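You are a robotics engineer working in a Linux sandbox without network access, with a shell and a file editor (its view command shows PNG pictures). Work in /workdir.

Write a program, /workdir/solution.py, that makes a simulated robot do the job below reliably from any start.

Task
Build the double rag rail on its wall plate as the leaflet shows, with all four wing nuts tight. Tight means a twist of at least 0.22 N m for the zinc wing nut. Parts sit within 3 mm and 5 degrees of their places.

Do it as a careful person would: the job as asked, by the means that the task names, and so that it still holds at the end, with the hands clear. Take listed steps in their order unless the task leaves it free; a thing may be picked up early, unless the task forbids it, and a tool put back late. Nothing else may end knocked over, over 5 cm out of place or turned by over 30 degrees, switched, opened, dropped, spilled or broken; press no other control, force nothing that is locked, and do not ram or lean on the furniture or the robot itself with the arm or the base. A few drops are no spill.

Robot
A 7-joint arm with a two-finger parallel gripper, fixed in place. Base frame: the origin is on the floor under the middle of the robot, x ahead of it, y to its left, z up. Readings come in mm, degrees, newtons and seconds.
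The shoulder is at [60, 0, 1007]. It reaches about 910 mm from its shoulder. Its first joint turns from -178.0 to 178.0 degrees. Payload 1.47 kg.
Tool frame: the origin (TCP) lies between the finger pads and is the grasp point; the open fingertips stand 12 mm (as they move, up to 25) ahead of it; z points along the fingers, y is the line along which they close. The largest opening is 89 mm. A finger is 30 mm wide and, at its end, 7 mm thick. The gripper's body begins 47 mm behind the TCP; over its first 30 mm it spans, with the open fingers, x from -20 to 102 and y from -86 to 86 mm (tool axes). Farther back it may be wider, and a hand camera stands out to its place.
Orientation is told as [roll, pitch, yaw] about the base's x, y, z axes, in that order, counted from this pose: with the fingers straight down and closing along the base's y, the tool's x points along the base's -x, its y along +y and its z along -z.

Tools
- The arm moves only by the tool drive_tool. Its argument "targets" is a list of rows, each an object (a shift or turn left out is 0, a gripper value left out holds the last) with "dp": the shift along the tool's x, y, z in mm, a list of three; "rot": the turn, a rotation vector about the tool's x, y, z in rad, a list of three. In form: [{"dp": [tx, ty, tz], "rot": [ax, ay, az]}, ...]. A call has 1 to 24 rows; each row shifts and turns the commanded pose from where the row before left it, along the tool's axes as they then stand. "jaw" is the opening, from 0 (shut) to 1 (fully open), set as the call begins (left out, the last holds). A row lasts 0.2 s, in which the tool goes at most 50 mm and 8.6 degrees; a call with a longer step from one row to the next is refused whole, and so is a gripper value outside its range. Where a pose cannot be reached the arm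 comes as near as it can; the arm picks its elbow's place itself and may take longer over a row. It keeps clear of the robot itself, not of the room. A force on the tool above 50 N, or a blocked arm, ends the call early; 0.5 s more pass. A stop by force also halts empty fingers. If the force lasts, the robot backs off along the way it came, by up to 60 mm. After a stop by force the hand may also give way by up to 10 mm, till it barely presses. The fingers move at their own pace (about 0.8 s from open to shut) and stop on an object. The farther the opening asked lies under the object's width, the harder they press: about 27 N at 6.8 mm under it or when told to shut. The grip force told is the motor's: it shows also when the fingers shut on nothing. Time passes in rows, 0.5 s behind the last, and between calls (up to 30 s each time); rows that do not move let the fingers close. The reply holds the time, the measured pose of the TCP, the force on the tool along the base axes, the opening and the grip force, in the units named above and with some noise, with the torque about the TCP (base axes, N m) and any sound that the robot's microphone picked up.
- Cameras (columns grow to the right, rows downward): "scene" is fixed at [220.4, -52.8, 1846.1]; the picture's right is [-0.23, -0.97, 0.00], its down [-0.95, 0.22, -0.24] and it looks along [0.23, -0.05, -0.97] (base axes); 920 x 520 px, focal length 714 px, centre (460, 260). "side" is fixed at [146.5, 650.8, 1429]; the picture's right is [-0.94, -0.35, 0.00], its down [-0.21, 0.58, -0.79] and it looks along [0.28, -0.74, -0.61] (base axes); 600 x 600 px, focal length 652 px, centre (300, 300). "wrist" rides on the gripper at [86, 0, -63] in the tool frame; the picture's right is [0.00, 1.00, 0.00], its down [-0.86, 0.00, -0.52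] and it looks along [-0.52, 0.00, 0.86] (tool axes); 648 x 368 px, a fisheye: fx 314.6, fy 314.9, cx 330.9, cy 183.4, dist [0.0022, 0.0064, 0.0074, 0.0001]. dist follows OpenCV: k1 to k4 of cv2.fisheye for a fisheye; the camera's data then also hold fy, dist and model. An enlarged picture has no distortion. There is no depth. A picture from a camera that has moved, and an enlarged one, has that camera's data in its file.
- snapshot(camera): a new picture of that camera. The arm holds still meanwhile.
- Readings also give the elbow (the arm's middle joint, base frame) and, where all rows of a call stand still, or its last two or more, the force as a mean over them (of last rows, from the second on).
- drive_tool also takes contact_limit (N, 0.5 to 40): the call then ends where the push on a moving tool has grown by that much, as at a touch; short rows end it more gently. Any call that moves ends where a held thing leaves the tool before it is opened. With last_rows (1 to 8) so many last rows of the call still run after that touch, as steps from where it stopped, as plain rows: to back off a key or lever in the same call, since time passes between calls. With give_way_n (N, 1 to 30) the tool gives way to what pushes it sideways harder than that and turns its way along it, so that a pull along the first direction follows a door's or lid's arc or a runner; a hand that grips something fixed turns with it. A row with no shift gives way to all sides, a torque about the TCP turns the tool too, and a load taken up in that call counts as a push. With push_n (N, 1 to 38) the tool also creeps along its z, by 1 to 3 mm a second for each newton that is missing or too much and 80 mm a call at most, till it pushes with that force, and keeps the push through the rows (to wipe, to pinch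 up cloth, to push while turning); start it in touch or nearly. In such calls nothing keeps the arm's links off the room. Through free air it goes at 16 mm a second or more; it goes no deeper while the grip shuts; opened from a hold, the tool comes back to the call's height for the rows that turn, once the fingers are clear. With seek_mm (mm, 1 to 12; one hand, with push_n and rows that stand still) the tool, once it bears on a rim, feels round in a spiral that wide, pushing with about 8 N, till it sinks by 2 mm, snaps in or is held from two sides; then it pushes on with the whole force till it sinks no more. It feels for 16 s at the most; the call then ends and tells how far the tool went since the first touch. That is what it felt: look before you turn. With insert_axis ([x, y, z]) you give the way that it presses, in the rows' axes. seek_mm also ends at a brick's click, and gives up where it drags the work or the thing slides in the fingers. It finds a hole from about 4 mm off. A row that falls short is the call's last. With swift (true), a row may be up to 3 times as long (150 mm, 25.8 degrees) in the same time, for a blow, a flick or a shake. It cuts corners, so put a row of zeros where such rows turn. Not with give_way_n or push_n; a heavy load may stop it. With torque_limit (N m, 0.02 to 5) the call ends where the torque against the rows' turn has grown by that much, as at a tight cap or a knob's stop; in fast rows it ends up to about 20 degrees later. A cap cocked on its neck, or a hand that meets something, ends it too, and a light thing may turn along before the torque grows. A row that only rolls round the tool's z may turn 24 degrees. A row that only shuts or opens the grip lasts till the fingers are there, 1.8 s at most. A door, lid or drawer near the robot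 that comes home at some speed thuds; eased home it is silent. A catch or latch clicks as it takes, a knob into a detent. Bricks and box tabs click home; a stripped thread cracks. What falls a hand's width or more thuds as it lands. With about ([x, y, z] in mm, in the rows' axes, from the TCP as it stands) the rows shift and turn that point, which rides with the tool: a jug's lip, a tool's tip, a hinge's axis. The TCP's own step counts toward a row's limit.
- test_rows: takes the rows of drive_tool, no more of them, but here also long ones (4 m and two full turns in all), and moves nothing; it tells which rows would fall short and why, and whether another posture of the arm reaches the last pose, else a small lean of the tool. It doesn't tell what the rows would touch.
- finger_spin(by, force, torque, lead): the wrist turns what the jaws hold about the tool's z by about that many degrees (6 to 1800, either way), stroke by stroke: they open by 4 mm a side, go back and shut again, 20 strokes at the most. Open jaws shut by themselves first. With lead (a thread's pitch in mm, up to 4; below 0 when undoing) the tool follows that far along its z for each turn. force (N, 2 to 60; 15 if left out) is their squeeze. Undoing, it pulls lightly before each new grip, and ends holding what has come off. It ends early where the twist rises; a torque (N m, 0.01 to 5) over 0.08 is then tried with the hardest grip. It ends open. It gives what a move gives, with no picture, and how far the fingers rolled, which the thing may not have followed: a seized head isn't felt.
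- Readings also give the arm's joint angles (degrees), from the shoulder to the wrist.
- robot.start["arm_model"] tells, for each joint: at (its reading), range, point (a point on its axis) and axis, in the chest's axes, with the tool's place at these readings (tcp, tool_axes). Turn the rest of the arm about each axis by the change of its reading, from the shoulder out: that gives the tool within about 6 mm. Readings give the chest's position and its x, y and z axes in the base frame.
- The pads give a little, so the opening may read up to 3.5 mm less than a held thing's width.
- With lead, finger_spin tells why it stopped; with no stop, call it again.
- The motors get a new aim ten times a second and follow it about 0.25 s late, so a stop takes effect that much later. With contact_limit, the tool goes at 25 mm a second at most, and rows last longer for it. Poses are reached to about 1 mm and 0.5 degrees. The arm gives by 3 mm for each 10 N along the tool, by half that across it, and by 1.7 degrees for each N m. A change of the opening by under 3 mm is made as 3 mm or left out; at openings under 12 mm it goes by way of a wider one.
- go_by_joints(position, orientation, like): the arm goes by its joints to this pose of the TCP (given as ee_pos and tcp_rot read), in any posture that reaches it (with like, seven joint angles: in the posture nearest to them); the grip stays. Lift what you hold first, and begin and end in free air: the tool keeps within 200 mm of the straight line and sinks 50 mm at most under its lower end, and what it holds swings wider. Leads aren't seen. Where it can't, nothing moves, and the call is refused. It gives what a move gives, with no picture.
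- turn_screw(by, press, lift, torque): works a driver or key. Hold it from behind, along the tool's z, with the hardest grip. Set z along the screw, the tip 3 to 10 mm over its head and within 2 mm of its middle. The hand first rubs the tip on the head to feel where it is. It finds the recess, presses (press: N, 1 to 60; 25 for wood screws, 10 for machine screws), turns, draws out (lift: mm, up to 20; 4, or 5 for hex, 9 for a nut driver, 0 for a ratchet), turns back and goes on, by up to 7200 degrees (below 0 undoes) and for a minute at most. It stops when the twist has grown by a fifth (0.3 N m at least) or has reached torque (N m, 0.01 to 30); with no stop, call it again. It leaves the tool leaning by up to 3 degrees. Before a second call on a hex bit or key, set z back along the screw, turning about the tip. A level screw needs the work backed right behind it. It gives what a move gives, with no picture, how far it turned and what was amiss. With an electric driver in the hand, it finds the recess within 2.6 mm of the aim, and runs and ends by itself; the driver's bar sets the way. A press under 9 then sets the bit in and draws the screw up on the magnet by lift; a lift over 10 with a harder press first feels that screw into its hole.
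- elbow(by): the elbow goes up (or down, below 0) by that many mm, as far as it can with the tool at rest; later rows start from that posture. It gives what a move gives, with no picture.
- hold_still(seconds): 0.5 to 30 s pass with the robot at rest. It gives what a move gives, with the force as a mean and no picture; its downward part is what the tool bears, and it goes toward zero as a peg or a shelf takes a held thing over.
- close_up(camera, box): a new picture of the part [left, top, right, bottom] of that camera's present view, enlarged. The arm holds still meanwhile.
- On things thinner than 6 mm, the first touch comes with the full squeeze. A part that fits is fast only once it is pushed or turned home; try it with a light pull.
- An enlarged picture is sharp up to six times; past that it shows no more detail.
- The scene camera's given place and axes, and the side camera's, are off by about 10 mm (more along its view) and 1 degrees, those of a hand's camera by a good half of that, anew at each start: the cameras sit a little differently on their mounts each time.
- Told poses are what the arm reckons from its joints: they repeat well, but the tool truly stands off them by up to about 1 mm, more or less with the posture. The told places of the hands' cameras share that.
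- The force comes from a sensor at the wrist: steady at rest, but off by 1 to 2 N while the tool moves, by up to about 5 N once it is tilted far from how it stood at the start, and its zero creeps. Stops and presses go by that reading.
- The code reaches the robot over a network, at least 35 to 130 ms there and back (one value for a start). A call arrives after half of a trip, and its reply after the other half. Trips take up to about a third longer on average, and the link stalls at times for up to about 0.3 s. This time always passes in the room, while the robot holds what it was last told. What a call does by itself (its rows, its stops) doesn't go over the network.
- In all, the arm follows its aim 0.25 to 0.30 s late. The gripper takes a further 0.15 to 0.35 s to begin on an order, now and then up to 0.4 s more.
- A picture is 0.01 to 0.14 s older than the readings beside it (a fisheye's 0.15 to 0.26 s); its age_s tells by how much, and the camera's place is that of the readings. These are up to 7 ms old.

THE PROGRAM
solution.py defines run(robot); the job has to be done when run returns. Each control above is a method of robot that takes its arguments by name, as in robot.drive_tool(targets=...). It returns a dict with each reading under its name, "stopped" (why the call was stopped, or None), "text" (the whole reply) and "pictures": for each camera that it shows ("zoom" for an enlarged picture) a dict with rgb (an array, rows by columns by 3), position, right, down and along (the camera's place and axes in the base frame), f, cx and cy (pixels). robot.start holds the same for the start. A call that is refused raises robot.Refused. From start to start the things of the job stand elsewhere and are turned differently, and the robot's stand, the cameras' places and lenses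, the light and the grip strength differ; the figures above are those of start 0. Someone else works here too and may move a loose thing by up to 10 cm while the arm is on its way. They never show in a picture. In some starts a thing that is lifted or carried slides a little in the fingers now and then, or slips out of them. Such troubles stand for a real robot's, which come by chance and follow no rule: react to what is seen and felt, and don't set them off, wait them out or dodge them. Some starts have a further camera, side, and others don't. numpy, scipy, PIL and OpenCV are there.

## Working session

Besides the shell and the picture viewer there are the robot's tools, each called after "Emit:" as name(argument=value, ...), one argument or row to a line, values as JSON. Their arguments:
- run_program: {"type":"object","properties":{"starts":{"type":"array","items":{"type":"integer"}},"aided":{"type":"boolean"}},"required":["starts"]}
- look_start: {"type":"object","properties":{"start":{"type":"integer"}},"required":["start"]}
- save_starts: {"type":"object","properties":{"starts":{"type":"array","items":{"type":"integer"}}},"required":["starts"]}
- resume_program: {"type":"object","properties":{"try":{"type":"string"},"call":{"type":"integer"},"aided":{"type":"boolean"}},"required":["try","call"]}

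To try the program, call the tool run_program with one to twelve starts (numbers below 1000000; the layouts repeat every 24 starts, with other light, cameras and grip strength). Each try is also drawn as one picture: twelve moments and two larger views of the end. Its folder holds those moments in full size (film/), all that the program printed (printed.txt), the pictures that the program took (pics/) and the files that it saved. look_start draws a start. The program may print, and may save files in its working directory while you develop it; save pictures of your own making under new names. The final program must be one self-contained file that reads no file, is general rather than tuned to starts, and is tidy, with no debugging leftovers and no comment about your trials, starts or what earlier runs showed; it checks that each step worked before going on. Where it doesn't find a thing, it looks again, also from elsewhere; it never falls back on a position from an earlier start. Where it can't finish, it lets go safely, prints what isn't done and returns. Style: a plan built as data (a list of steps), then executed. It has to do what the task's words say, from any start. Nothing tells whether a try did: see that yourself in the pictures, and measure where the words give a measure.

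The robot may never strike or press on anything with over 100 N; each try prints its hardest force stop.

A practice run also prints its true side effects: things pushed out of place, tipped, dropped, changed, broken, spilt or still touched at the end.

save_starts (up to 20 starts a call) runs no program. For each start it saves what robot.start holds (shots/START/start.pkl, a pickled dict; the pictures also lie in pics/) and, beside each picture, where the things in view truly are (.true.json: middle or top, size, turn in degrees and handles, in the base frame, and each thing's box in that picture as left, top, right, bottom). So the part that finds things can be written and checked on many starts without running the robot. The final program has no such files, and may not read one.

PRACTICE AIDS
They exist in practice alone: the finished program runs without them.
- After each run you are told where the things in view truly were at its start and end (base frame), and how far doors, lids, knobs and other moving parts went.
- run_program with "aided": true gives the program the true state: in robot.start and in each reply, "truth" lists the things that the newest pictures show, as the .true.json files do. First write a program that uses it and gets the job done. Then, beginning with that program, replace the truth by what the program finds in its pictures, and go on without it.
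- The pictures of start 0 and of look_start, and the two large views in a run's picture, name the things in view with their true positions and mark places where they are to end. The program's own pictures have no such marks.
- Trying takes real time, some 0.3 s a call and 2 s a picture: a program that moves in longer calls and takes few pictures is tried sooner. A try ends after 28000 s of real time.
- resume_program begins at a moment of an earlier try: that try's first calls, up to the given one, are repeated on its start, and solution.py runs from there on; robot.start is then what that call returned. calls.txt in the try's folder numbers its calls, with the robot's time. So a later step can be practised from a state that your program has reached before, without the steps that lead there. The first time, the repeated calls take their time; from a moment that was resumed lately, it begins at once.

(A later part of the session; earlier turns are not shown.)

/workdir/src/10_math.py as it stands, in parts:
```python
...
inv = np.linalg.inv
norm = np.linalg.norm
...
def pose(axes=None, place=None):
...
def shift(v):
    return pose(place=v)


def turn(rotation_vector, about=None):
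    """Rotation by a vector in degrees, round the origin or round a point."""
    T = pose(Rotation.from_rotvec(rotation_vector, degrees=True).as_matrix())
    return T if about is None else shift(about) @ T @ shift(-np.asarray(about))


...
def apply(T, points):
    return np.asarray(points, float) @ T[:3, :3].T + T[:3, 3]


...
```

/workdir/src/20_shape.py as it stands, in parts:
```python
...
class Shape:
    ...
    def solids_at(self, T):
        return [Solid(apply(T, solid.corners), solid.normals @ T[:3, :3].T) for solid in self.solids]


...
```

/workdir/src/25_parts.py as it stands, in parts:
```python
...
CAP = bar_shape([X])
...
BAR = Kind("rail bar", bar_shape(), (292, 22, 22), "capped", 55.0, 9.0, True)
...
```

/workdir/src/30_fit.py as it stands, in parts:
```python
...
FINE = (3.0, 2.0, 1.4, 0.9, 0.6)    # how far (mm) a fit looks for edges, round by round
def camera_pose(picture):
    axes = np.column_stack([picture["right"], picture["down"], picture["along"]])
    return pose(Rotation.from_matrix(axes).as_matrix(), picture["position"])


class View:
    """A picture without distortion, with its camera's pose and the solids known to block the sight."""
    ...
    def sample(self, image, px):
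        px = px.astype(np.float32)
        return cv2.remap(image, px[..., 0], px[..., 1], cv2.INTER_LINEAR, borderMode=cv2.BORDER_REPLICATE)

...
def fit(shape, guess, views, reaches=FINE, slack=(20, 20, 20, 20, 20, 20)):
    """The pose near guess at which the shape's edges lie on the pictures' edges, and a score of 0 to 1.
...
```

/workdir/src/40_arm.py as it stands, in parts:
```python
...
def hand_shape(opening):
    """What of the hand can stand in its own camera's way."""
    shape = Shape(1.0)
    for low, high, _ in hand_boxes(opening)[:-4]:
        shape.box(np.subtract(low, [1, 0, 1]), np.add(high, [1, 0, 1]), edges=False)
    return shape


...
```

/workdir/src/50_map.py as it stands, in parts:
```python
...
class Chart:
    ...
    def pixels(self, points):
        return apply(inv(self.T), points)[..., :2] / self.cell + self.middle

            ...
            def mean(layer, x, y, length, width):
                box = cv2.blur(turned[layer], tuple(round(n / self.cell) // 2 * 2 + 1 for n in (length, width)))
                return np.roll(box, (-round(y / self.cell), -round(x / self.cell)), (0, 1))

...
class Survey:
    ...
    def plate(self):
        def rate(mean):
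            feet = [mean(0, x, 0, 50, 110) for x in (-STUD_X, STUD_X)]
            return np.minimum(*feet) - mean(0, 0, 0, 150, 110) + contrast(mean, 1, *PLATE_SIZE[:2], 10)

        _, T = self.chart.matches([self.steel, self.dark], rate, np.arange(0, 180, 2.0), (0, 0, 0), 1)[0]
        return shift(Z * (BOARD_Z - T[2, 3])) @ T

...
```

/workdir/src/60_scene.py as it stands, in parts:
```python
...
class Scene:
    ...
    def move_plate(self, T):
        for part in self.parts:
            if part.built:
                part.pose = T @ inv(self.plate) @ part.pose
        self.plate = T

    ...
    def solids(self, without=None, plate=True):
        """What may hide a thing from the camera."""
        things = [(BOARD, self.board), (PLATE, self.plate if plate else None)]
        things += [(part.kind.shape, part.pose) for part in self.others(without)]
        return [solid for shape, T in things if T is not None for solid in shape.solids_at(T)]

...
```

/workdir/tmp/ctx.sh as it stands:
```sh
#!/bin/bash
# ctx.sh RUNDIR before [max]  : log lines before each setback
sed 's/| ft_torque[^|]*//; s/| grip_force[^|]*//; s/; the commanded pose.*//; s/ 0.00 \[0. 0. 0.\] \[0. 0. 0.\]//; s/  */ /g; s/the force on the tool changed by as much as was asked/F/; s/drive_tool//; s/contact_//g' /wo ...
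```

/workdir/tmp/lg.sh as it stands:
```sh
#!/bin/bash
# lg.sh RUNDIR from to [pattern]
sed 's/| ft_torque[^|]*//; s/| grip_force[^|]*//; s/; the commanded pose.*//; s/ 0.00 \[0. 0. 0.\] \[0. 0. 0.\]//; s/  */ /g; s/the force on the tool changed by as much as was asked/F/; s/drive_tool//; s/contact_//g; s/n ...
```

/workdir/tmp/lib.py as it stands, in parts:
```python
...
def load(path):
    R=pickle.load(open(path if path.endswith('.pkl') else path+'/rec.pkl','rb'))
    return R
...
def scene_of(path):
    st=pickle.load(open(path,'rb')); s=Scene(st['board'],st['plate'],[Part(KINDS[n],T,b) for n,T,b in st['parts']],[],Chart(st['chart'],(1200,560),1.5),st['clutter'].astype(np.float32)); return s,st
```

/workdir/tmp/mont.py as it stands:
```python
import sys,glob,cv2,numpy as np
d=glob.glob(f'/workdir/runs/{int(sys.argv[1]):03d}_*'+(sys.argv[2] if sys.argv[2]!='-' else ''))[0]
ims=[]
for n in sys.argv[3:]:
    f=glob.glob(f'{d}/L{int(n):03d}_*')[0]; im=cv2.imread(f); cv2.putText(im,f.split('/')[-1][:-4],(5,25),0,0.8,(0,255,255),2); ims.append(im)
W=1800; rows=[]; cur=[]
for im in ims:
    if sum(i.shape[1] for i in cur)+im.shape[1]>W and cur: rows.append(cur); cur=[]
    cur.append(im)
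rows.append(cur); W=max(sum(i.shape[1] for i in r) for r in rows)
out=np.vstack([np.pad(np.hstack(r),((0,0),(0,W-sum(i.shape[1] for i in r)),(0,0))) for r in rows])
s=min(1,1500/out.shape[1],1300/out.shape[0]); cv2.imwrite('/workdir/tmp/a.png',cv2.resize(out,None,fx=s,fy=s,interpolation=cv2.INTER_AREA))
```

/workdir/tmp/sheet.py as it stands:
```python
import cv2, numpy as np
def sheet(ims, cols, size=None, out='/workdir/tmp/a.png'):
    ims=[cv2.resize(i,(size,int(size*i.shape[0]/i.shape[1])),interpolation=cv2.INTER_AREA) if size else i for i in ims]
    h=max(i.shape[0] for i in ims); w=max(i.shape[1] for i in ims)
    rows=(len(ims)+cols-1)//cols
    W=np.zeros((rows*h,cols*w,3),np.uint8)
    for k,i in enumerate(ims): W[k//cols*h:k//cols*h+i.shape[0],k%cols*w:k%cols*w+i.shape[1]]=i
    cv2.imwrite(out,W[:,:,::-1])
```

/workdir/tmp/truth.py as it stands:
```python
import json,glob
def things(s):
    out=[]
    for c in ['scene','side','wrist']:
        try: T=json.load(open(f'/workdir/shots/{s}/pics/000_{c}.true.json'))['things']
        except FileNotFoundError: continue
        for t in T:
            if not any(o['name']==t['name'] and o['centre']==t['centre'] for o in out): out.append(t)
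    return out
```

View /workdir/tmp/a.png

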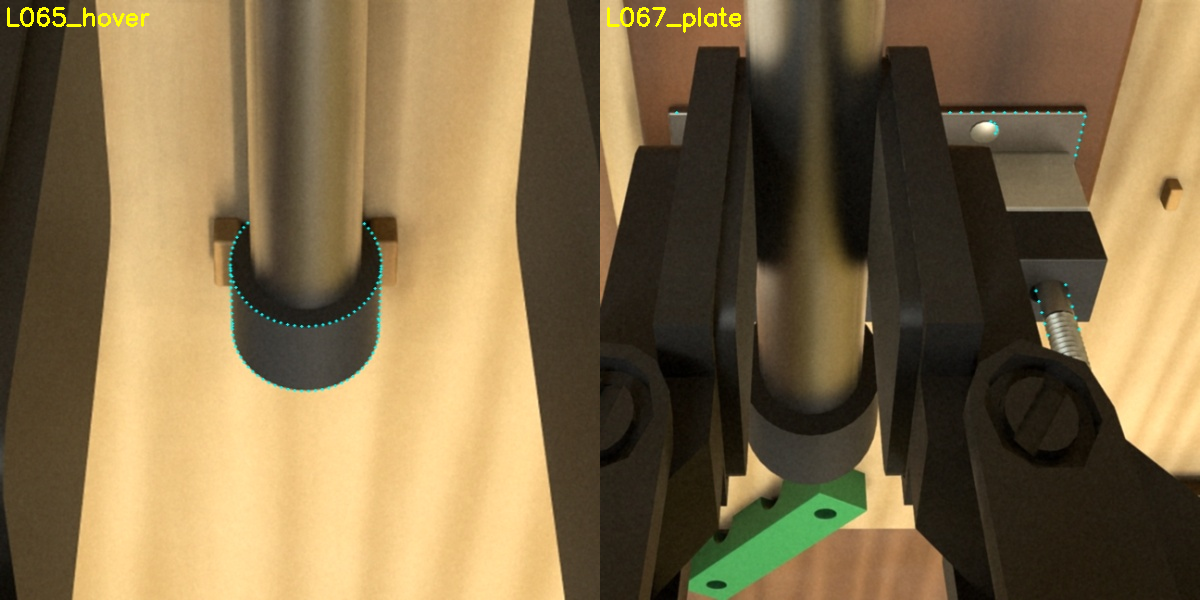

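```bash
cd /workdir/tmp; cat > t5.py <<'E'
exec(open('/workdir/tmp/lib.py').read())
import json,re
from PIL import Image
def view_at(d,call,st,solids=()):
    p=json.load(open(f'{d}/pics/{call:03d}_zoom.json')); p['rgb']=np.array(Image.open(f'{d}/pics/{call:03d}_zoom.png').convert('RGB'))
    return p
def mk(d,call,st,solids=()):
    p=view_at(d,call,st)
    # the enlarged picture's camera is the told one, turned toward the box
    return p
if __name__=='__main__':
    d='/workdir/runs/034_start27'; print(open(f'{d}/pics/378_zoom.json').read())
E
python3 t5.py; cd ..; for s in 27 8 1 48; do grep -B1 " entered" runs/034_start$s/log.txt | grep plate | sed -n 5,6p | cut -c1-60; done
```

```text
 67 c378 t497 plate  0.82 [563.  -19.  749.5] [  0.   -0.2 -
 88 c527 t679 plate  0.67 [563.6 -19.7 749.9] [  0.1  -0.2 -
 69 c402 t568 plate  0.79 [509.9 -69.6 749.3] [  0.1  -0.1 -
 76 c435 t611 plate  0.69 [511.2 -69.9 749.1] [  0.1  -0.1 -
 59 c336 t459 plate  0.89 [509.9 -19.2 748.4] [  0.    0.1 -
 66 c369 t505 plate  0.68 [509.2 -16.6 748.2] [ -0.  -0. -91
 56 c304 t408 plate  0.62 [ 509.3 -119.2  749.1] [ -0.1  -0.
 69 c390 t525 plate  0.64 [ 509.3 -119.5  748.7] [ -0.1  -0.Traceback (most recent call last):
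  File "/workdir/tmp/t5.py", line 12, in <module>
    d='/workdir/runs/034_start27'; print(open(f'{d}/pics/378_zoom.json').read())
                                         ~~~~^^^^^^^^^^^^^^^^^^^^^^^^^^^
FileNotFoundError: [Errno 2] No such file or directory: '/workdir/runs/034_start27/pics/378_zoom.json'
```

```bash
cd /workdir; ls runs/034_start27/pics | grep json | sed -n '60,76p' | tr '\n' ' '; grep -n close_up runs/034_start27/calls.txt | sed -n '58,74p' | cut -d: -f2 | cut -d' ' -f1 | tr '\n' ' '; python3 - <<'E'
import cv2,numpy as np
ims=[cv2.resize(cv2.imread(f'/workdir/runs/034_start{s}/L{n:03d}_plate.jpg'),(450,450)) for s,n in ((27,67),(8,69),(1,59))]
cv2.imwrite('/workdir/tmp/a.png',np.hstack(ims))
E
```

```text
1277_zoom.json 1281_zoom.json 1285_zoom.json 1289_zoom.json 1293_zoom.json 1298_zoom.json 129_zoom.json 1312_zoom.json 1316_zoom.json 1321_zoom.json 1325_zoom.json 1329_zoom.json 1334_zoom.json 1338_zoom.json 133_zoom.json 1342_zoom.json 1346_zoom.json 277 281 285 289 293 298 306 310 311 321 326 340 344 345 361 367 378 
```

View /workdir/tmp/a.png

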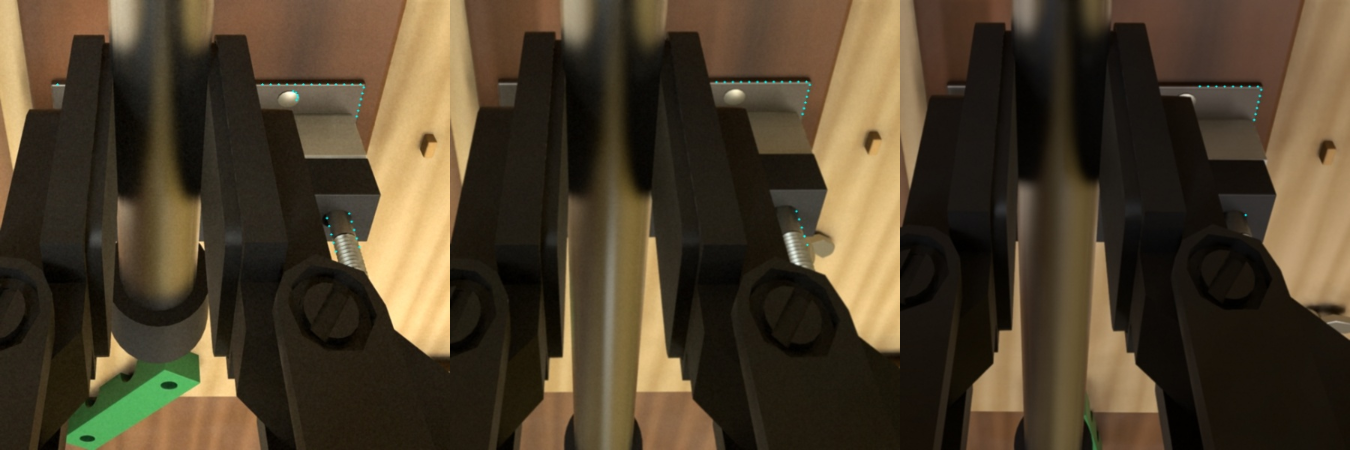

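```bash
cd /workdir/tmp; cat >> lib.py <<'E'
import json,re
from PIL import Image
def view_at(d,call,st,opening,solids=()):
    f=f'{d}/pics/{call:03d}_zoom'
    if not os.path.exists(f+'.json'): f=f'{d}/pics/{call-1:03d}_zoom'
    p=json.load(open(f+'.json')); p['rgb']=np.array(Image.open(f+'.png').convert('RGB'))
    tool=camera_pose(p)@inv(st['told'])
    return View(p,tool,st['mount'],[*hand_shape(opening).solids_at(tool),*solids])
def closeups(d): return [int(l.split()[0]) for l in open(d+'/calls.txt') if 'close_up' in l]
def nums(s): return [float(x) for x in re.findall(r'-?\d+\.?\d*',s)]
def rv(r,p): return pose(Rotation.from_rotvec(r,degrees=True).as_matrix(),p)
E
cat > t5.py <<'E'
exec(open('/workdir/tmp/lib.py').read())
def darkness(view,T):
    pts=apply(T,[[x,y,math.sqrt(121-y*y)] for x in (131,134,137,140) for y in (-7,-3,3,7)])
    return float(np.median(view.sample(view.rgb,view.pixels(pts)[None])[0].mean(1)))
for d in sorted(glob.glob('/workdir/runs/03[34]_*')):
    L=open(d+'/log.txt').read().split('\n'); C=closeups(d); step=0; plate=None; out=[]
    for l in L:
        if l.startswith('#####'): step=int(l.split()[1])+1
        m=re.match(r' *(\d+) c(\d+) t\d+ (plate|bar) ',l)
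        if not m: continue
        v=nums(l[m.end():])
        if m[3]=='plate':
            if v[0]>0.5: plate=rv(v[4:7],v[1:4])
            continue
        call=int(m[2]); S,st=scene_of(f'{d}/state_{min(step,11) if os.path.exists(f"{d}/state_{min(step,11)}.pkl") else step-1}.pkl')
        S.move_plate(plate); spot=(0,20) if step in (6,12) else (0,-20)
        seat=plate@shift([*spot,BAR.level]); S.parts=[p for p in S.parts if not (p.kind is BAR and norm(p.place-seat[:3,3])<15)]
        i=C.index(call); r=[]
        for c,yaw in ((C[i-1],180),(call,0)):
            view=view_at(d,c,st,24,S.solids())
            T,s=max((fit(CAP,seat@shift(X*x)@turn(Z*yaw),[view],FINE,(5,5,0.1,0.05,0.05,0.3)) for x in range(-27,28,3)),key=lambda f:f[1])
            r.append((s,*((T[:3,3]-seat[:3,3])@plate[:3,:3])[:2],darkness(view,T),np.percentile(view.rgb.mean(2),75)))
        r=np.array(r); out.append(f"{step}:{v[0]:.2f}>{r[0,0]:.2f},{r[1,0]:.2f} x{r[0,1]:.1f},{r[1,1]:.1f} d{(r[:,3]/r[:,4]).max():.2f}")
    print(d[-8:],' | '.join(out),flush=True)
E
python3 t5.py
```

```text
Traceback (most recent call last):
  File "/workdir/tmp/t5.py", line 20, in <module>
    view=view_at(d,c,st,24,S.solids())
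  File "<string>", line 40, in view_at
FileNotFoundError: [Errno 2] No such file or directory: '/workdir/runs/033_start12/pics/313_zoom.json'
```

```bash
cd /workdir; ls runs/034_start27/pics | grep 'zoom.json' | sed 's/_.*//' | sort -n | head -12 | tr '\n' ' '; echo; grep close_up runs/034_start27/calls.txt | head -12 | cut -d' ' -f1 | tr '\n' ' '; echo;  ls runs/034_start27/pics | grep -c 'zoom.json'; grep -c close_up runs/034_start27/calls.txt;  ls runs/033_start12/pics | wc -l; ls runs/034_start27/pics | grep 'zoom.json' | sed 's/_.*//' | sort -n | tail -1
```

```text
009 014 018 023 027 035 040 044 049 054 058 063 
7 11 15 19 23 29 33 37 41 45 49 53 
263
263
834
1816
```

```bash
cd /workdir/tmp; python3 - <<'E'
s=open('lib.py').read()
s=s.replace("""    f=f'{d}/pics/{call:03d}_zoom'
    if not os.path.exists(f+'.json'): f=f'{d}/pics/{call-1:03d}_zoom'
""","""    f=sorted(glob.glob(d+'/pics/*_zoom.json'),key=lambda f:int(os.path.basename(f).split('_')[0]))[closeups(d).index(call)][:-5]
""")
open('lib.py','w').write(s)
E
python3 t5.py
```

```text
_start12 6:0.33>0.49,0.48 x-0.8,-0.4 d0.40 | 7:0.40>0.47,0.31 x-1.8,-1.3 d0.50 | 12:0.33>0.61,0.48 x22.0,-0.9 d1.16 | 13:0.37>0.55,0.51 x22.0,-4.4 d1.11 | 13:0.31>0.50,0.45 x23.0,-1.8 d1.14
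_start15 6:0.45>0.46,0.42 x-1.5,-0.8 d0.34 | 7:0.44>0.46,0.39 x-1.5,-1.0 d0.34 | 12:0.29>0.58,0.43 x23.8,1.0 d1.29 | 12:0.33>0.50,0.43 x22.7,-0.3 d1.12 | 13:0.46>0.51,0.42 x23.4,-2.9 d1.13 | 13:0.35>0.91,0.43 x25.0,-1.1 d1.18
_start16 6:0.43>0.50,0.49 x-0.1,0.3 d0.40 | 7:0.51>0.51,0.49 x-0.3,-0.0 d0.37 | 12:0.32>0.49,0.47 x1.0,1.0 d0.32 | 12:0.40>0.50,0.46 x-0.3,0.0 d0.32 | 13:0.50>0.50,0.48 x-0.4,0.0 d0.30
_start19 6:0.32>0.50,0.29 x0.6,1.1 d0.41 | 7:0.37>0.50,0.44 x-0.3,0.1 d0.36 | 12:0.49>0.58,0.41 x4.2,4.6 d0.31 | 12:0.29>0.46,0.46 x0.5,0.8 d0.31 | 13:0.33>0.48,0.44 x-2.1,-1.7 d0.30 | 13:0.40>0.50,0.53 x-0.1,-23.2 d1.11
_start20 6:0.44>0.46,0.51 x0.7,1.2 d0.39 | 7:0.29>0.46,0.41 x0.5,0.8 d0.41 | 12:0.45>0.44,0.85 x0.9,-24.5 d1.29 | 13:0.49>0.43,0.77 x-2.1,-24.3 d1.12 | 13:0.48>0.47,0.47 x1.0,1.4 d0.31
_start22 6:0.38>0.49,0.47 x0.8,1.6 d0.38 | 7:0.48>0.48,0.49 x0.4,0.4 d0.34 | 12:0.41>0.46,0.47 x0.2,0.3 d0.28 | 13:0.45>0.47,0.48 x-0.3,0.2 d0.25
_start23 6:0.50>0.50,0.34 x-2.2,-1.6 d0.53 | 7:0.38>0.54,0.48 x-1.2,-0.7 d0.36 | 12:0.40>0.48,0.45 x-1.9,-1.9 d0.30 | 13:0.45>0.51,0.48 x-3.0,-2.5 d0.27 | 13:0.34>0.52,0.48 x-1.9,-1.6 d0.27
3_start8 6:0.38>0.49,0.46 x-1.9,-1.5 d0.38 | 7:0.45>0.49,0.44 x-2.1,-1.7 d0.35 | 12:0.36>0.72,0.43 x24.0,-1.4 d1.13 | 13:0.45>0.71,0.42 x23.8,-2.4 d0.96
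4_start1 6:0.31>0.47,0.44 x1.7,2.4 d0.36 | 7:0.31>0.44,0.48 x2.0,2.4 d0.34 | 12:0.31>0.44,0.42 x2.0,2.1 d0.28 | 13:0.32>0.48,0.71 x-1.5,-24.0 d1.28 | 13:0.44>0.48,0.46 x3.3,-21.9 d1.15 | 13:0.33>0.47,0.45 x2.0,2.6 d0.25
_start11 6:0.45>0.43,0.44 x2.6,2.6 d0.42 | 7:0.42>0.46,0.44 x2.5,2.6 d0.38 | 12:0.43>0.45,0.47 x2.2,-22.5 d1.18 | 13:0.45>0.47,0.48 x3.1,-22.6 d1.07 | 13:0.46>0.47,0.56 x2.1,-22.5 d1.09
_start12 6:0.40>0.49,0.47 x-1.1,-0.8 d0.39 | 7:0.49>0.49,0.47 x-1.1,-1.1 d0.38 | 12:0.39>0.60,0.45 x22.0,-1.6 d1.14 | 13:0.42>0.56,0.45 x22.0,-0.9 d1.12
_start15 6:0.31>0.45,0.33 x-1.5,-1.0 d0.44 | 7:0.46>0.46,0.28 x-1.3,-1.0 d0.45 | 12:0.33>0.47,0.40 x0.1,0.4 d0.27 | 13:0.43>0.47,0.43 x-3.0,-2.7 d0.27 | 13:0.37>0.47,0.41 x-1.3,-0.9 d0.26
_start17 6:0.39>0.49,0.47 x-0.5,0.4 d0.41 | 7:0.39>0.51,0.47 x-1.0,-0.3 d0.37 | 12:0.42>0.48,0.47 x-0.3,0.2 d0.31 | 13:0.32>0.51,0.50 x-0.8,-23.9 d1.18
_start27 6:0.28>0.43,0.23 x-9.4,-5.2 d0.98 | 6:0.45>0.43,0.42 x-1.6,-1.0 d0.37 | 7:0.32>0.46,0.28 x-0.8,-17.5 d0.81 | 12:0.39>0.46,0.38 x-1.3,-1.3 d0.30 | 13:0.46>0.47,0.44 x-1.0,-0.6 d0.26
_start48 6:0.41>0.43,0.45 x0.5,0.5 d0.39 | 7:0.45>0.47,0.40 x0.5,0.5 d0.37 | 12:0.47>0.44,0.88 x-0.1,-24.2 d1.10 | 13:0.44>0.44,0.71 x0.1,-23.8 d1.01
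4_start5 6:0.37>0.43,0.47 x0.7,1.1 d0.33 | 7:0.34>0.49,0.45 x1.7,2.3 d0.32 | 12:0.37>0.45,0.79 x-0.2,-24.2 d1.19 | 12:0.32>0.45,0.43 x0.9,-22.3 d1.19 | 13:0.32>0.46,0.48 x0.4,-22.6 d1.14
4_start6 6:0.36>0.46,0.47 x1.2,1.8 d0.37 | 7:0.48>0.49,0.46 x0.7,0.7 d0.35 | 12:0.39>0.43,0.48 x-0.3,-21.9 d1.09 | 12:0.48>0.46,0.52 x1.8,-21.4 d1.09 | 13:0.38>0.47,0.53 x0.9,-21.6 d1.11
4_start8 6:0.41>0.46,0.46 x-1.5,-1.4 d0.37 | 7:0.48>0.49,0.46 x-1.4,-1.1 d0.34 | 12:0.29>0.58,0.41 x23.4,-1.7 d1.12 | 13:0.27>0.62,0.40 x23.6,-1.0 d0.98
```

```bash
cd /workdir/tmp; cat > t6.py <<'E'
exec(open('/workdir/tmp/lib.py').read())
PTS=np.array([[x,y,math.sqrt(121-y*y)] for x in (130.5,134,137.5,141) for y in (-9,-6,-3,3,6,9)])
def shade(view,T):
    return float(np.median(view.sample(view.rgb[...,0],view.pixels(apply(T,PTS))[None])))/np.percentile(view.rgb[...,0],85)
for d in sorted(glob.glob('/workdir/runs/03[34]_*')):
    L=open(d+'/log.txt').read().split('\n'); C=closeups(d); step=0; plate=None; out=[]
    for l in L:
        if l.startswith('#####'): step=int(l.split()[1])+1
        m=re.match(r' *(\d+) c(\d+) t\d+ (plate|bar) ',l)
        if not m: continue
        v=nums(l[m.end():])
        if m[3]=='plate':
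            if v[0]>0.5: plate=rv(v[4:7],v[1:4])
            continue
        call=int(m[2]); S,st=scene_of(f'{d}/state_{step-1}.pkl')
        spot=(0,20) if step in (6,12) else (0,-20); i=C.index(call)
        V=[view_at(d,c,st,24) for c in (C[i-1],call)]
        f=lambda x,y: max(shade(view,plate@shift([x,y,BAR.level])@turn(Z*yaw)) for view,yaw in zip(V,(180,0)))
        out.append(f"{step}:{f(v[1],spot[1]):.2f}"+(f" absent {min(f(x,-12) for x in range(-27,28,3)):.2f}" if step==6 else ''))
    print(d[-8:],' '.join(out),flush=True)
E
python3 t6.py
```

```text
_start12 6:0.32 absent 0.24 7:0.43 12:0.24 13:0.22 13:0.23
_start15 6:0.30 absent 0.21 7:0.28 12:0.21 12:0.20 13:0.19 13:0.22
_start16 6:0.29 absent 0.25 7:0.27 12:0.25 12:0.25 13:0.24
_start19 6:0.38 absent 0.27 7:0.36 12:0.24 12:0.25 13:0.31 13:0.29
_start20 6:0.29 absent 0.24 7:0.41 12:0.24 13:0.23 13:0.23
_start22 6:0.30 absent 0.65 7:0.28 12:0.22 13:0.22
_start23 6:0.38 absent 0.27 7:0.35 12:0.22 13:0.29 13:0.29
3_start8 6:0.33 absent 0.25 7:0.27 12:0.20 13:0.22
4_start1 6:0.29 absent 0.23 7:0.35 12:0.22 13:0.22 13:0.20 13:0.20
_start11 6:0.34 absent 0.26 7:0.30 12:0.23 13:0.22 13:0.22
_start12 6:0.31 absent 0.24 7:0.37 12:0.23 13:0.24
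_start15 6:0.36 absent 0.22 7:0.35 12:0.22 13:0.23 13:0.21
_start17 6:0.30 absent 0.23 7:0.28 12:0.23 13:0.23
_start27 6:0.74 absent 0.65 6:0.28 absent 0.64 7:0.30 12:0.22 13:0.20
_start48 6:0.28 absent 0.26 7:0.27 12:0.24 13:0.23
4_start5 6:0.30 absent 0.63 7:0.27 12:0.20 12:0.20 13:0.19
4_start6 6:0.28 absent 0.26 7:0.29 12:0.28 12:0.23 13:0.28
4_start8 6:0.35 absent 0.25 7:0.30 12:0.20 13:0.22
```

```bash
cd /workdir; for s in 1 17 11; do echo "=== $s"; tmp/ctx.sh 034_start$s 4 22 | cut -c1-185; done
```

```text
=== 1
 24 c187 t232 grasp open 38 width 26 bite 13.0 polar [576. -38. 781. -0. -0. 38.] 0.00 [ 0. -0. 21.8] [180. -0. -0.]
 25 c191 t238 hover spacer block 0.74 [ 515.3 -353.4 758.8] [ 0.5 -0.4 0.1] moved [ 0.3 -0. -0.2] [ 0.6 -0.4 0. ]
 call 194  {'limit': np.float64(3.5105309084593816)} t: 243.6 | ee_pos: [515.6, -353.3, 792.2] | tcp_rot: [-0.1, 0.1, -179.9] | force: [0.1, 0.0, 0.9] | gripper_width: 38.1 | stopped in
 call 195  {'limit': np.float64(3.5105309084593816)} t: 244.6 | ee_pos: [514.7, -353.3, 792.3] | tcp_rot: [-0.1, 0.0, 179.8] | force: [0.1, -0.3, 0.7] | gripper_width: 38.1 | stopped in
 26 c196 t246 !!! put on the right spacer block: the fingers met something beside the spacer block
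--
##### 14 screw on the near left wing nut True t 952.2 cpu 87
152 c694 t952 grasp open 49 width 37 bite 7.0 polar [340. 28. 776. 0. -0. 121.] 0.00 [-4.5 -0. 18.9] [-69. 69.9 -68.6]
153 c698 t963 hover wing nut 0.41 [364.1 160.2 757. ] [ 50.4 -90.9 -90.4] moved [ 0.7 1.9 -0. ] [-0.6 0.6 0.4]
154 c702 t971 shut width 16.8 force 27.8 [2.3, 1.2, 13.4] 0.00 [-1.7 -5.2 25.8] [-67.9 71.2 -67.4]
155 c704 t975 !!! screw on the far left wing nut: the wing nut turned in the fingers
--
175 c833 t1178 shut width 38.1 force 27.5 [0.4, 0.3, 3.0] 0.00 [-11.7 0. 17.1] [44.3 45.4 79.9]
176 c837 t1183 held wing nut 0.53 [-11.4 -0.1 17.1] [46.9 47.2 78.9] moved [ 0.4 -0.1 -0. ] [ 0.4 2.8 -0.3]
177 c838 t1183 berth [451. -39. 778. 25. 1. 88.] 0.00 [ 409.7 -283.3 757.7] [-90. 31.9 -29.7]
 call 839  {} t: 1186.3 | ee_pos: [405.4, -288.8, 884.5] | tcp_rot: [-13.9, 4.4, 159.5] | force: [0.9, 0.2, 0.0] | gripper_width: 18.9 | heard: thud | stopped in row 12: the held thing 
178 c839 t1186 !!! screw on the far left wing nut: the arm did not get through: stopped in row 12: the held thing left the tool
=== 17
 24 c190 t250 grasp open 38 width 26 bite 13.0 polar [460. 8. 781. -0. -0. -8.] 0.00 [ 0. 0. 21.8] [180. -0. -0.]
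 25 c194 t254 hover spacer block 0.75 [515.7 61.7 759.1] [ 0.3 -0.7 -0.8] moved [ 0. 0.1 -0.2] [ 0.3 -0.4 -0.1]
 call 199  {'limit': np.float64(3.5282585165902027)} t: 261.9 | ee_pos: [515.4, 61.4, 793.5] | tcp_rot: [0.0, 0.2, 179.2] | force: [-0.9, 0.1, 1.3] | gripper_width: 38.0 | stopped in ro
 call 200  {'limit': np.float64(3.5282585165902027)} t: 263.0 | ee_pos: [515.7, 61.5, 793.5] | tcp_rot: [-0.1, 0.3, 179.2] | force: [-1.3, 0.1, 3.0] | gripper_width: 38.0 | stopped in r
 26 c201 t265 !!! put on the right spacer block: the fingers met something beside the spacer block
=== 11
##### 13 centre the near rail bar True t 732.2 cpu 39
111 c540 t732 grasp open 44 width 36 bite 2.5 polar [383. 57. 774. 0. -0. -67.] 0.00 [-9.5 -0. 17.2] [-54.1 77.8 -54. ]
112 c544 t748 hover wing nut 0.57 [256.8 324.1 757. ] [86.1 50.1 77.7] moved [ 0.2 -0.3 0. ] [-0.1 -0.5 0. ]
113 c550 t759 shut width 5.2 force 25.5 [-1.9, -5.5, 9.4] 0.00 [-9.9 -2.4 18. ] [-54.1 78.6 -53.6]
114 c552 t763 !!! screw on the near left wing nut: the wing nut turned in the fingers
```

```bash
cd /workdir; echo "=== 48"; tmp/ctx.sh 034_start48 4 40 | cut -c1-185;  grep " plate " runs/034_start48/log.txt | awk '{print $1,$6,$7}' | tr '\n' ';' | cut -c1-400; echo; echo "=== 27"; tmp/ctx.sh 034_start27 4 60 | tail -30 | cut -c1-185
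```

```text
=== 48
 60 c327 t436 grasp open 28 width 16 bite 9.0 polar [358. -20. 778. -0. -0. -70.] 0.00 [ 0. 0. 18.1] [-179.9 0. -0. ]
 61 c332 t444 hover rail bar 0.78 [ 397.5 -118.9 759.6] [ -0.3 -0.4 -89.9] moved [-0. 1.1 -0.5] [-0.4 -0. -0. ]
 62 c338 t455 shut width 15.9 force 26.9 [0.0, 1.3, -0.1] 0.00 [ 1.6 -0.6 17.1] [179.9 -0.1 -0.1]
 call 340  {} t: 458.4 | ee_pos: [397.1, -118.7, 881.0] | tcp_rot: [-0.3, 0.0, 90.1] | force: [0.0, 1.1, -0.1] | gripper_width: 0.0 | stopped in row 4: the held thing left the tool
 63 c341 t460 !!! lay in the near rail bar: the rail bar slipped out of the fingers
--
##### 7 lay in the near rail bar True t 546.9 cpu 38
 73 c407 t547 grasp open 38 width 26 bite 7.0 polar [589. -42. 782. -1. -0. 18.] 0.00 [ 0. 0. 25.3] [180. 0. 0.]
 74 c411 t553 hover upper clamp 0.76 [ 500.6 -392. 756.6] [ -0.8 -0.4 -23.4] moved [ 0.1 -0.3 -0.2] [-0.4 -0.6 -0.1]
 75 c415 t562 shut width 0.0 force 22.1 [-0.1, 1.2, -0.5] 0.00 [-0.1 0.5 24.6] [-179.9 -0.3 1. ]
 76 c417 t565 !!! put on the left upper clamp: the fingers missed the upper clamp
--
118 c602 t801 hover wing nut 0.61 [319.8 26.7 757. ] [ 80.5 -39.3 -13.6] moved [ 0. -0.1 -0. ] [-0.6 0.5 0.2]
 call 605  {'limit': np.float64(3.5)} t: 808.8 | ee_pos: [314.3, 18.3, 772.3] | tcp_rot: [0.0, 0.3, 55.3] | force: [-0.1, 1.5, -0.2] | gripper_width: 45.1 | stopped in row 21: F
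119 c606 t811 shut width 37.3 force 26.7 [0.3, 1.4, 2.3] 0.00 [-9.8 -0.2 16.4] [-56.7 77.4 -56. ]
 call 608  {} t: 814.5 | ee_pos: [313.1, 18.0, 866.8] | tcp_rot: [0.1, -0.2, 55.3] | force: [0.2, 1.6, -0.6] | gripper_width: 25.9 | stopped in row 4: the held thing left the tool
120 c609 t816 !!! screw on the near left wing nut: the wing nut slipped out of the fingers
--
124 c646 t871 hover wing nut 0.61 [318.8 24.4 758. ] [ 73.8 -38.4 -8.5] moved [-0.3 -0.6 -0. ] [-0.3 -0. -0.3]
 call 651  {'limit': np.float64(3.5)} t: 880.2 | ee_pos: [314.1, 16.2, 772.5] | tcp_rot: [0.0, 0.0, 60.4] | force: [0.2, 1.6, -0.5] | gripper_width: 44.3 | stopped in row 21: F
125 c652 t882 shut width 9.7 force 27.0 [6.9, -2.5, -1.0] 0.00 [-8.6 3.9 16.4] [-59.2 82.4 -48.5]
 call 653  {'limit': np.float64(7.071959146711877)} t: 883.0 | ee_pos: [317.5, 14.9, 777.2] | tcp_rot: [-0.7, -0.2, 60.3] | force: [1.0, 1.0, 2.2] | gripper_width: 9.7 | stopped in row 
126 c655 t887 !!! screw on the near left wing nut: the wing nut turned in the fingers
--
170 c817 t1145 nut 0.62 [0. 0.2 0.9] [ 0. 0. 98.6]
##### 14 screw on the near left wing nut True t 1144.7 cpu 78
171 c818 t1145 grasp open 45 width 37 bite 2.5 polar [301. 36. 774. 0. -0. -33.] 0.00 [-4.4 0. 24.3] [-79.9 78.1 -64. ]
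172 c822 t1151 hover wing nut 0.15 [296.4 177.6 750. ] [58. 61.9 75.8] moved [-2.1 0.6 0. ] [ 0.4 0.3 -1.3]
173 c822 t1151 !!! screw on the far left wing nut: the wing nut is not where it was
--
271 c1180 t1751 grasp open 45 width 37 bite 4.0 polar [453. -47. 774. 0. -0. 88.] 0.00 [-12.5 -0. 16.7] [-56.8 76.9 -56.2]
272 c1184 t1774 hover wing nut 0.60 [ 362.7 -336.8 757. ] [ 61.4 95.5 110.5] moved [ 0.4 0.3 -0. ] [0.2 0.1 0.8]
273 c1188 t1782 shut width 37.3 force 26.7 [0.6, 0.9, 1.5] 0.00 [-12.4 -0.4 16. ] [-56.2 77.4 -56.5]
 call 1190  {} t: 1785.8 | ee_pos: [371.8, -328.4, 880.5] | tcp_rot: [0.3, 0.0, -138.6] | force: [-0.4, 0.9, -1.2] | gripper_width: 0.0 | stopped in row 4: the held thing left the tool
274 c1191 t1787 !!! screw on the far right wing nut: the wing nut slipped out of the fingers
##### plate and;22 [ 509.8;31 [ 509.4;40 [ 509.9;49 [ 509.5;56 [ 509.3;64 [ 510.1;69 [ 509.3;77 [ 510.1;84 [ 510.2;93 [ 509.8;102 [ 509.9;111 [ 509.8;121 [ 509.9;132 [ 503.5;139 [ 503.7;142 [ 503.4;169 [ 503.4;174 [ 503.;188 [ 503.;191 [ 502.5;214 [ 501.3;228 [ 500.6;231 [ 500.7;260 [ 500.4;275 [ 500.8;282 [ 500.5;285 [ 499.5;310 [ 499.4;312 [ 499.6;320 [ 499.6;322 [ 499.6;331 [ 499.6;333 [ 499.;3

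=== 27
--
137 c723 t920 grasp open 49 width 37 bite 7.0 polar [ 641. -38. 776. 0. -0. -126.] 0.00 [-4.5 0. 18.9] [-68.5 69. -69.2]
138 c727 t929 hover wing nut 0.62 [ 568.9 -393.1 757.1] [ 76.6 -56.3 -57.5] moved [-0.2 0.6 0.1] [0.9 1.2 0.2]
139 c731 t938 shut width 38.0 force 21.5 [0.6, 0.1, -0.4] 0.00 [-4.3 0.5 18.8] [-70. 69.2 -69.9]
 call 732  {'limit': np.float64(7.008726641829491)} t: 939.6 | ee_pos: [565.1, -397.2, 789.9] | tcp_rot: [-0.5, -0.2, 16.4] | force: [0.8, -0.2, 0.0] | gripper_width: 0.0 | stopped in r
140 c734 t942 !!! screw on the near left wing nut: the wing nut slipped out of the fingers
--
143 c766 t981 grasp open 49 width 37 bite 7.0 polar [439. -43. 776. 0. -0. -29.] 0.00 [-4.5 -0. 19. ] [68.9 69.3 69.1]
144 c770 t991 hover wing nut 0.63 [ 381.6 -292.2 757.1] [ -18.9 116.5 -118. ] moved [-0.1 0.4 0. ] [-0.7 -0.6 -0.2]
145 c774 t1000 shut width 38.0 force 21.7 [0.6, 0.3, 0.0] 0.00 [-4.5 -0.2 18.9] [69.6 70. 69. ]
 call 776  {} t: 1003.2 | ee_pos: [382.2, -296.4, 880.3] | tcp_rot: [-0.2, 0.2, 108.6] | force: [0.4, 0.2, 0.2] | gripper_width: 0.0 | stopped in row 4: the held thing left the tool
146 c777 t1004 !!! screw on the near left wing nut: the wing nut slipped out of the fingers
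--
254 c1171 t1664 hover wing nut 0.57 [ 403.7 -291.4 756.1] [ -53.1 -120.8 72.7] moved [0.6 0.8 0.1] [-0.3 0.8 0.7]
 call 1176  {'limit': np.float64(3.5)} t: 1671.6 | ee_pos: [395.0, -300.6, 792.1] | tcp_rot: [-0.2, -0.1, 50.9] | force: [0.8, 0.4, -0.4] | gripper_width: 48.6 | stopped in row 13: F
 call 1177  {'limit': np.float64(3.5)} t: 1673.2 | ee_pos: [395.8, -300.9, 782.6] | tcp_rot: [0.0, 0.1, 51.2] | force: [0.9, 0.3, 0.0] | gripper_width: 49.0 | stopped in row 5: F
 call 1178  {'limit': np.float64(3.5)} t: 1674.4 | ee_pos: [395.8, -300.5, 782.6] | tcp_rot: [0.0, 0.1, 51.2] | force: [1.0, 0.1, -0.2] | gripper_width: 48.6 | stopped in row 3: F
255 c1179 t1676 !!! screw on the near right wing nut: the fingers met something beside the wing nut
--
260 c1227 t1739 grasp open 49 width 37 bite 5.5 polar [448. -42. 774. 0. -0. 81.] 0.00 [11.9 0. 18.4] [-45.2 -46.5 80.8]
261 c1231 t1749 hover wing nut 0.57 [ 402.8 -291.9 755.9] [111.6 -53.3 -30.5] moved [0. 0.2 0.1] [-0.6 -0.3 0. ]
 call 1236  {'limit': np.float64(3.5)} t: 1756.5 | ee_pos: [394.1, -299.6, 782.3] | tcp_rot: [-0.1, -0.1, -141.3] | force: [0.3, 0.5, 0.7] | gripper_width: 49.0 | stopped in row 16: F
 call 1237  {'limit': np.float64(3.5)} t: 1757.7 | ee_pos: [394.1, -299.5, 782.4] | tcp_rot: [0.0, -0.1, -141.3] | force: [0.9, 0.4, 0.3] | gripper_width: 48.6 | stopped in row 3: F
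262 c1238 t1760 !!! screw on the near right wing nut: the fingers met something beside the wing nut
--
273 c1312 t1877 grasp open 28 width 16 bite 7.0 polar [450. -30. 776. -0. -0. -1.] 0.00 [-0. 0. 17.5] [180. -0. 0.]
274 c1316 t1887 hover wing nut 0.54 [ 449.6 -225.1 758.7] [ 0.1 -0. -30.5] moved [-0.5 0.3 0. ] [0.3 0.2 0.1]
275 c1320 t1896 shut width 16.0 force 22.2 [1.0, 0.2, -0.3] 0.00 [ 0.1 0.3 17. ] [-179.7 0.3 -0.3]
 call 1322  {} t: 1899.4 | ee_pos: [449.5, -225.1, 853.3] | tcp_rot: [0.2, 0.3, 149.3] | force: [1.1, 0.2, -0.3] | gripper_width: 0.0 | stopped in row 3: the held thing left the tool
276 c1323 t1900 !!! screw on the near right wing nut: the wing nut slipped out of the fingers
```

```bash
cd /workdir; tmp/lg.sh 034_start27 244 272 . 150 | grep -v call; python3 tmp/mont.py 034 start27 252 254 259 261
```

```text
244 c1135 t1595 grasp open 49 width 37 bite 5.5 polar [678. -43. 765. 0. -0. -61.] 0.00 [-11.9 -0. 18.5] [-46.4 45.6 -81.5]
245 c1139 t1607 hover wing nut 0.59 [ 559.6 -448.6 746.7] [121.5 -14.3 -8.1] moved [-0.7 1. 0. ] [ 1. -0.7 0.2]
246 c1143 t1615 shut width 38.0 force 21.9 [-0.3, 0.0, 2.7] 0.00 [-12.7 0.1 18.6] [-45. 45.1 -81.9]
247 c1147 t1620 held wing nut 0.66 [-11.8 0.1 17.7] [-47.2 46.9 -80.7] moved [ 0.9 -0.1 -0.9] [0. 2.7 0.5]
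248 c1148 t1620 berth [450. -39. 778. -25. -0. -89.] 0.00 [ 409.6 -283.2 756.9] [ 90. -31.9 -29.7]
249 c1153 t1629 short 17.02 [ 410.8 -282.3 774. ] [ 90.2 -31.7 -29.9]
250 c1164 t1641 examine wing nut 0.60 [ 403.1 -292.2 756.1] [ -54.4 -121. 71.8]
251 c1164 t1641 twisted [77.3, -11.0, -111.6, 122.6, -12.5, 53.6, -33.3] 0.00 [ 438.7 -280.3 904. ] [179.7 9.6 0.6]
252 c1166 t1657 untwisted [-36.0, 18.5, -0.8, 68.2, 0.5, 92.9, -42.8] 0.00 [ 508.9 -331.9 1119.7] [179.6 9.4 1. ]
253 c1167 t1657 grasp open 49 width 37 bite 5.5 polar [450. -42. 774. 0. -0. -87.] 0.00 [-11.9 -0.9 17.7] [41.7 57.8 88.2]
254 c1171 t1664 hover wing nut 0.57 [ 403.7 -291.4 756.1] [ -53.1 -120.8 72.7] moved [0.6 0.8 0.1] [-0.3 0.8 0.7]
255 c1179 t1676 !!! screw on the near right wing nut: the fingers met something beside the wing nut
256 c1202 t1703 plate 0.77 [562. -19.4 749.8] [ 0. -0.1 -89.6] moved [-0.3 -0.1 0.1] [-0.1 0. -0.1]
257 c1210 t1715 examine wing nut 0.40 [ 378.2 -287. 758.9] [ -1.9 -2.5 -128.4]
258 c1218 t1727 examine wing nut 0.53 [ 402.8 -292.1 755.8] [111.9 -53.1 -31.1]
259 c1226 t1739 examine wing nut 0.45 [ 365.2 -272.4 716.8] [101.5 47.7 94.1]
260 c1227 t1739 grasp open 49 width 37 bite 5.5 polar [448. -42. 774. 0. -0. 81.] 0.00 [11.9 0. 18.4] [-45.2 -46.5 80.8]
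261 c1231 t1749 hover wing nut 0.57 [ 402.8 -291.9 755.9] [111.6 -53.3 -30.5] moved [0. 0.2 0.1] [-0.6 -0.3 0. ]
262 c1238 t1760 !!! screw on the near right wing nut: the fingers met something beside the wing nut
263 c1262 t1788 plate 0.77 [562.2 -19.3 750. ] [ 0.1 -0.1 -89.6] moved [0.2 0.1 0.1] [ 0. -0. 0.1]
264 c1270 t1800 examine wing nut 0.50 [ 377.5 -287.4 758.7] [ -0.9 -0.5 -133.7]
265 c1278 t1813 examine wing nut 0.51 [ 402.8 -292.2 755.8] [112. -53.1 -31.1]
266 c1279 t1813 grasp open 49 width 37 bite 7.0 polar [420. -42. 781. -0. -0. 12.] 0.00 [ 9. 0. 22.5] [110.8 141.1 -0.8]
267 c1283 t1836 hover wing nut 0.52 [ 377.3 -287.1 758.8] [ -1. -0.3 -133.3] moved [-0.2 0.3 0.1] [0.1 0.1 0.5]
268 c1289 t1846 shut width 37.6 force 21.7 [1.0, 0.1, -0.1] 0.00 [ 9.7 0.2 22.4] [111.5 140.4 -0.9]
269 c1293 t1851 held wing nut 0.61 [10. 0.1 21.6] [-111.1 -141.4 0.3] moved [ 0.4 -0.2 -0.8] [0.8 0.5 0.7]
270 c1294 t1851 berth [452. -31. 780. -0. -0. 105.] 0.00 [ 449.6 -225. 758.5] [ 0. 0. -30.]
271 c1301 t1864 short 0.96 [ 449.8 -225.2 759.6] [ 0.3 -0.1 -30. ]
272 c1311 t1877 examine wing nut 0.44 [ 450. -225.4 758.6] [ -0.1 -0.3 -30.6]Traceback (most recent call last):
  File "/workdir/tmp/mont.py", line 5, in <module>
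    f=glob.glob(f'{d}/L{int(n):03d}_*')[0]; im=cv2.imread(f); cv2.putText(im,f.split('/')[-1][:-4],(5,25),0,0.8,(0,255,255),2); ims.append(im)
      ~~~~~~~~~~~~~~~~~~~~~~~~~~~~~~~~~^^^
IndexError: list index out of range
```

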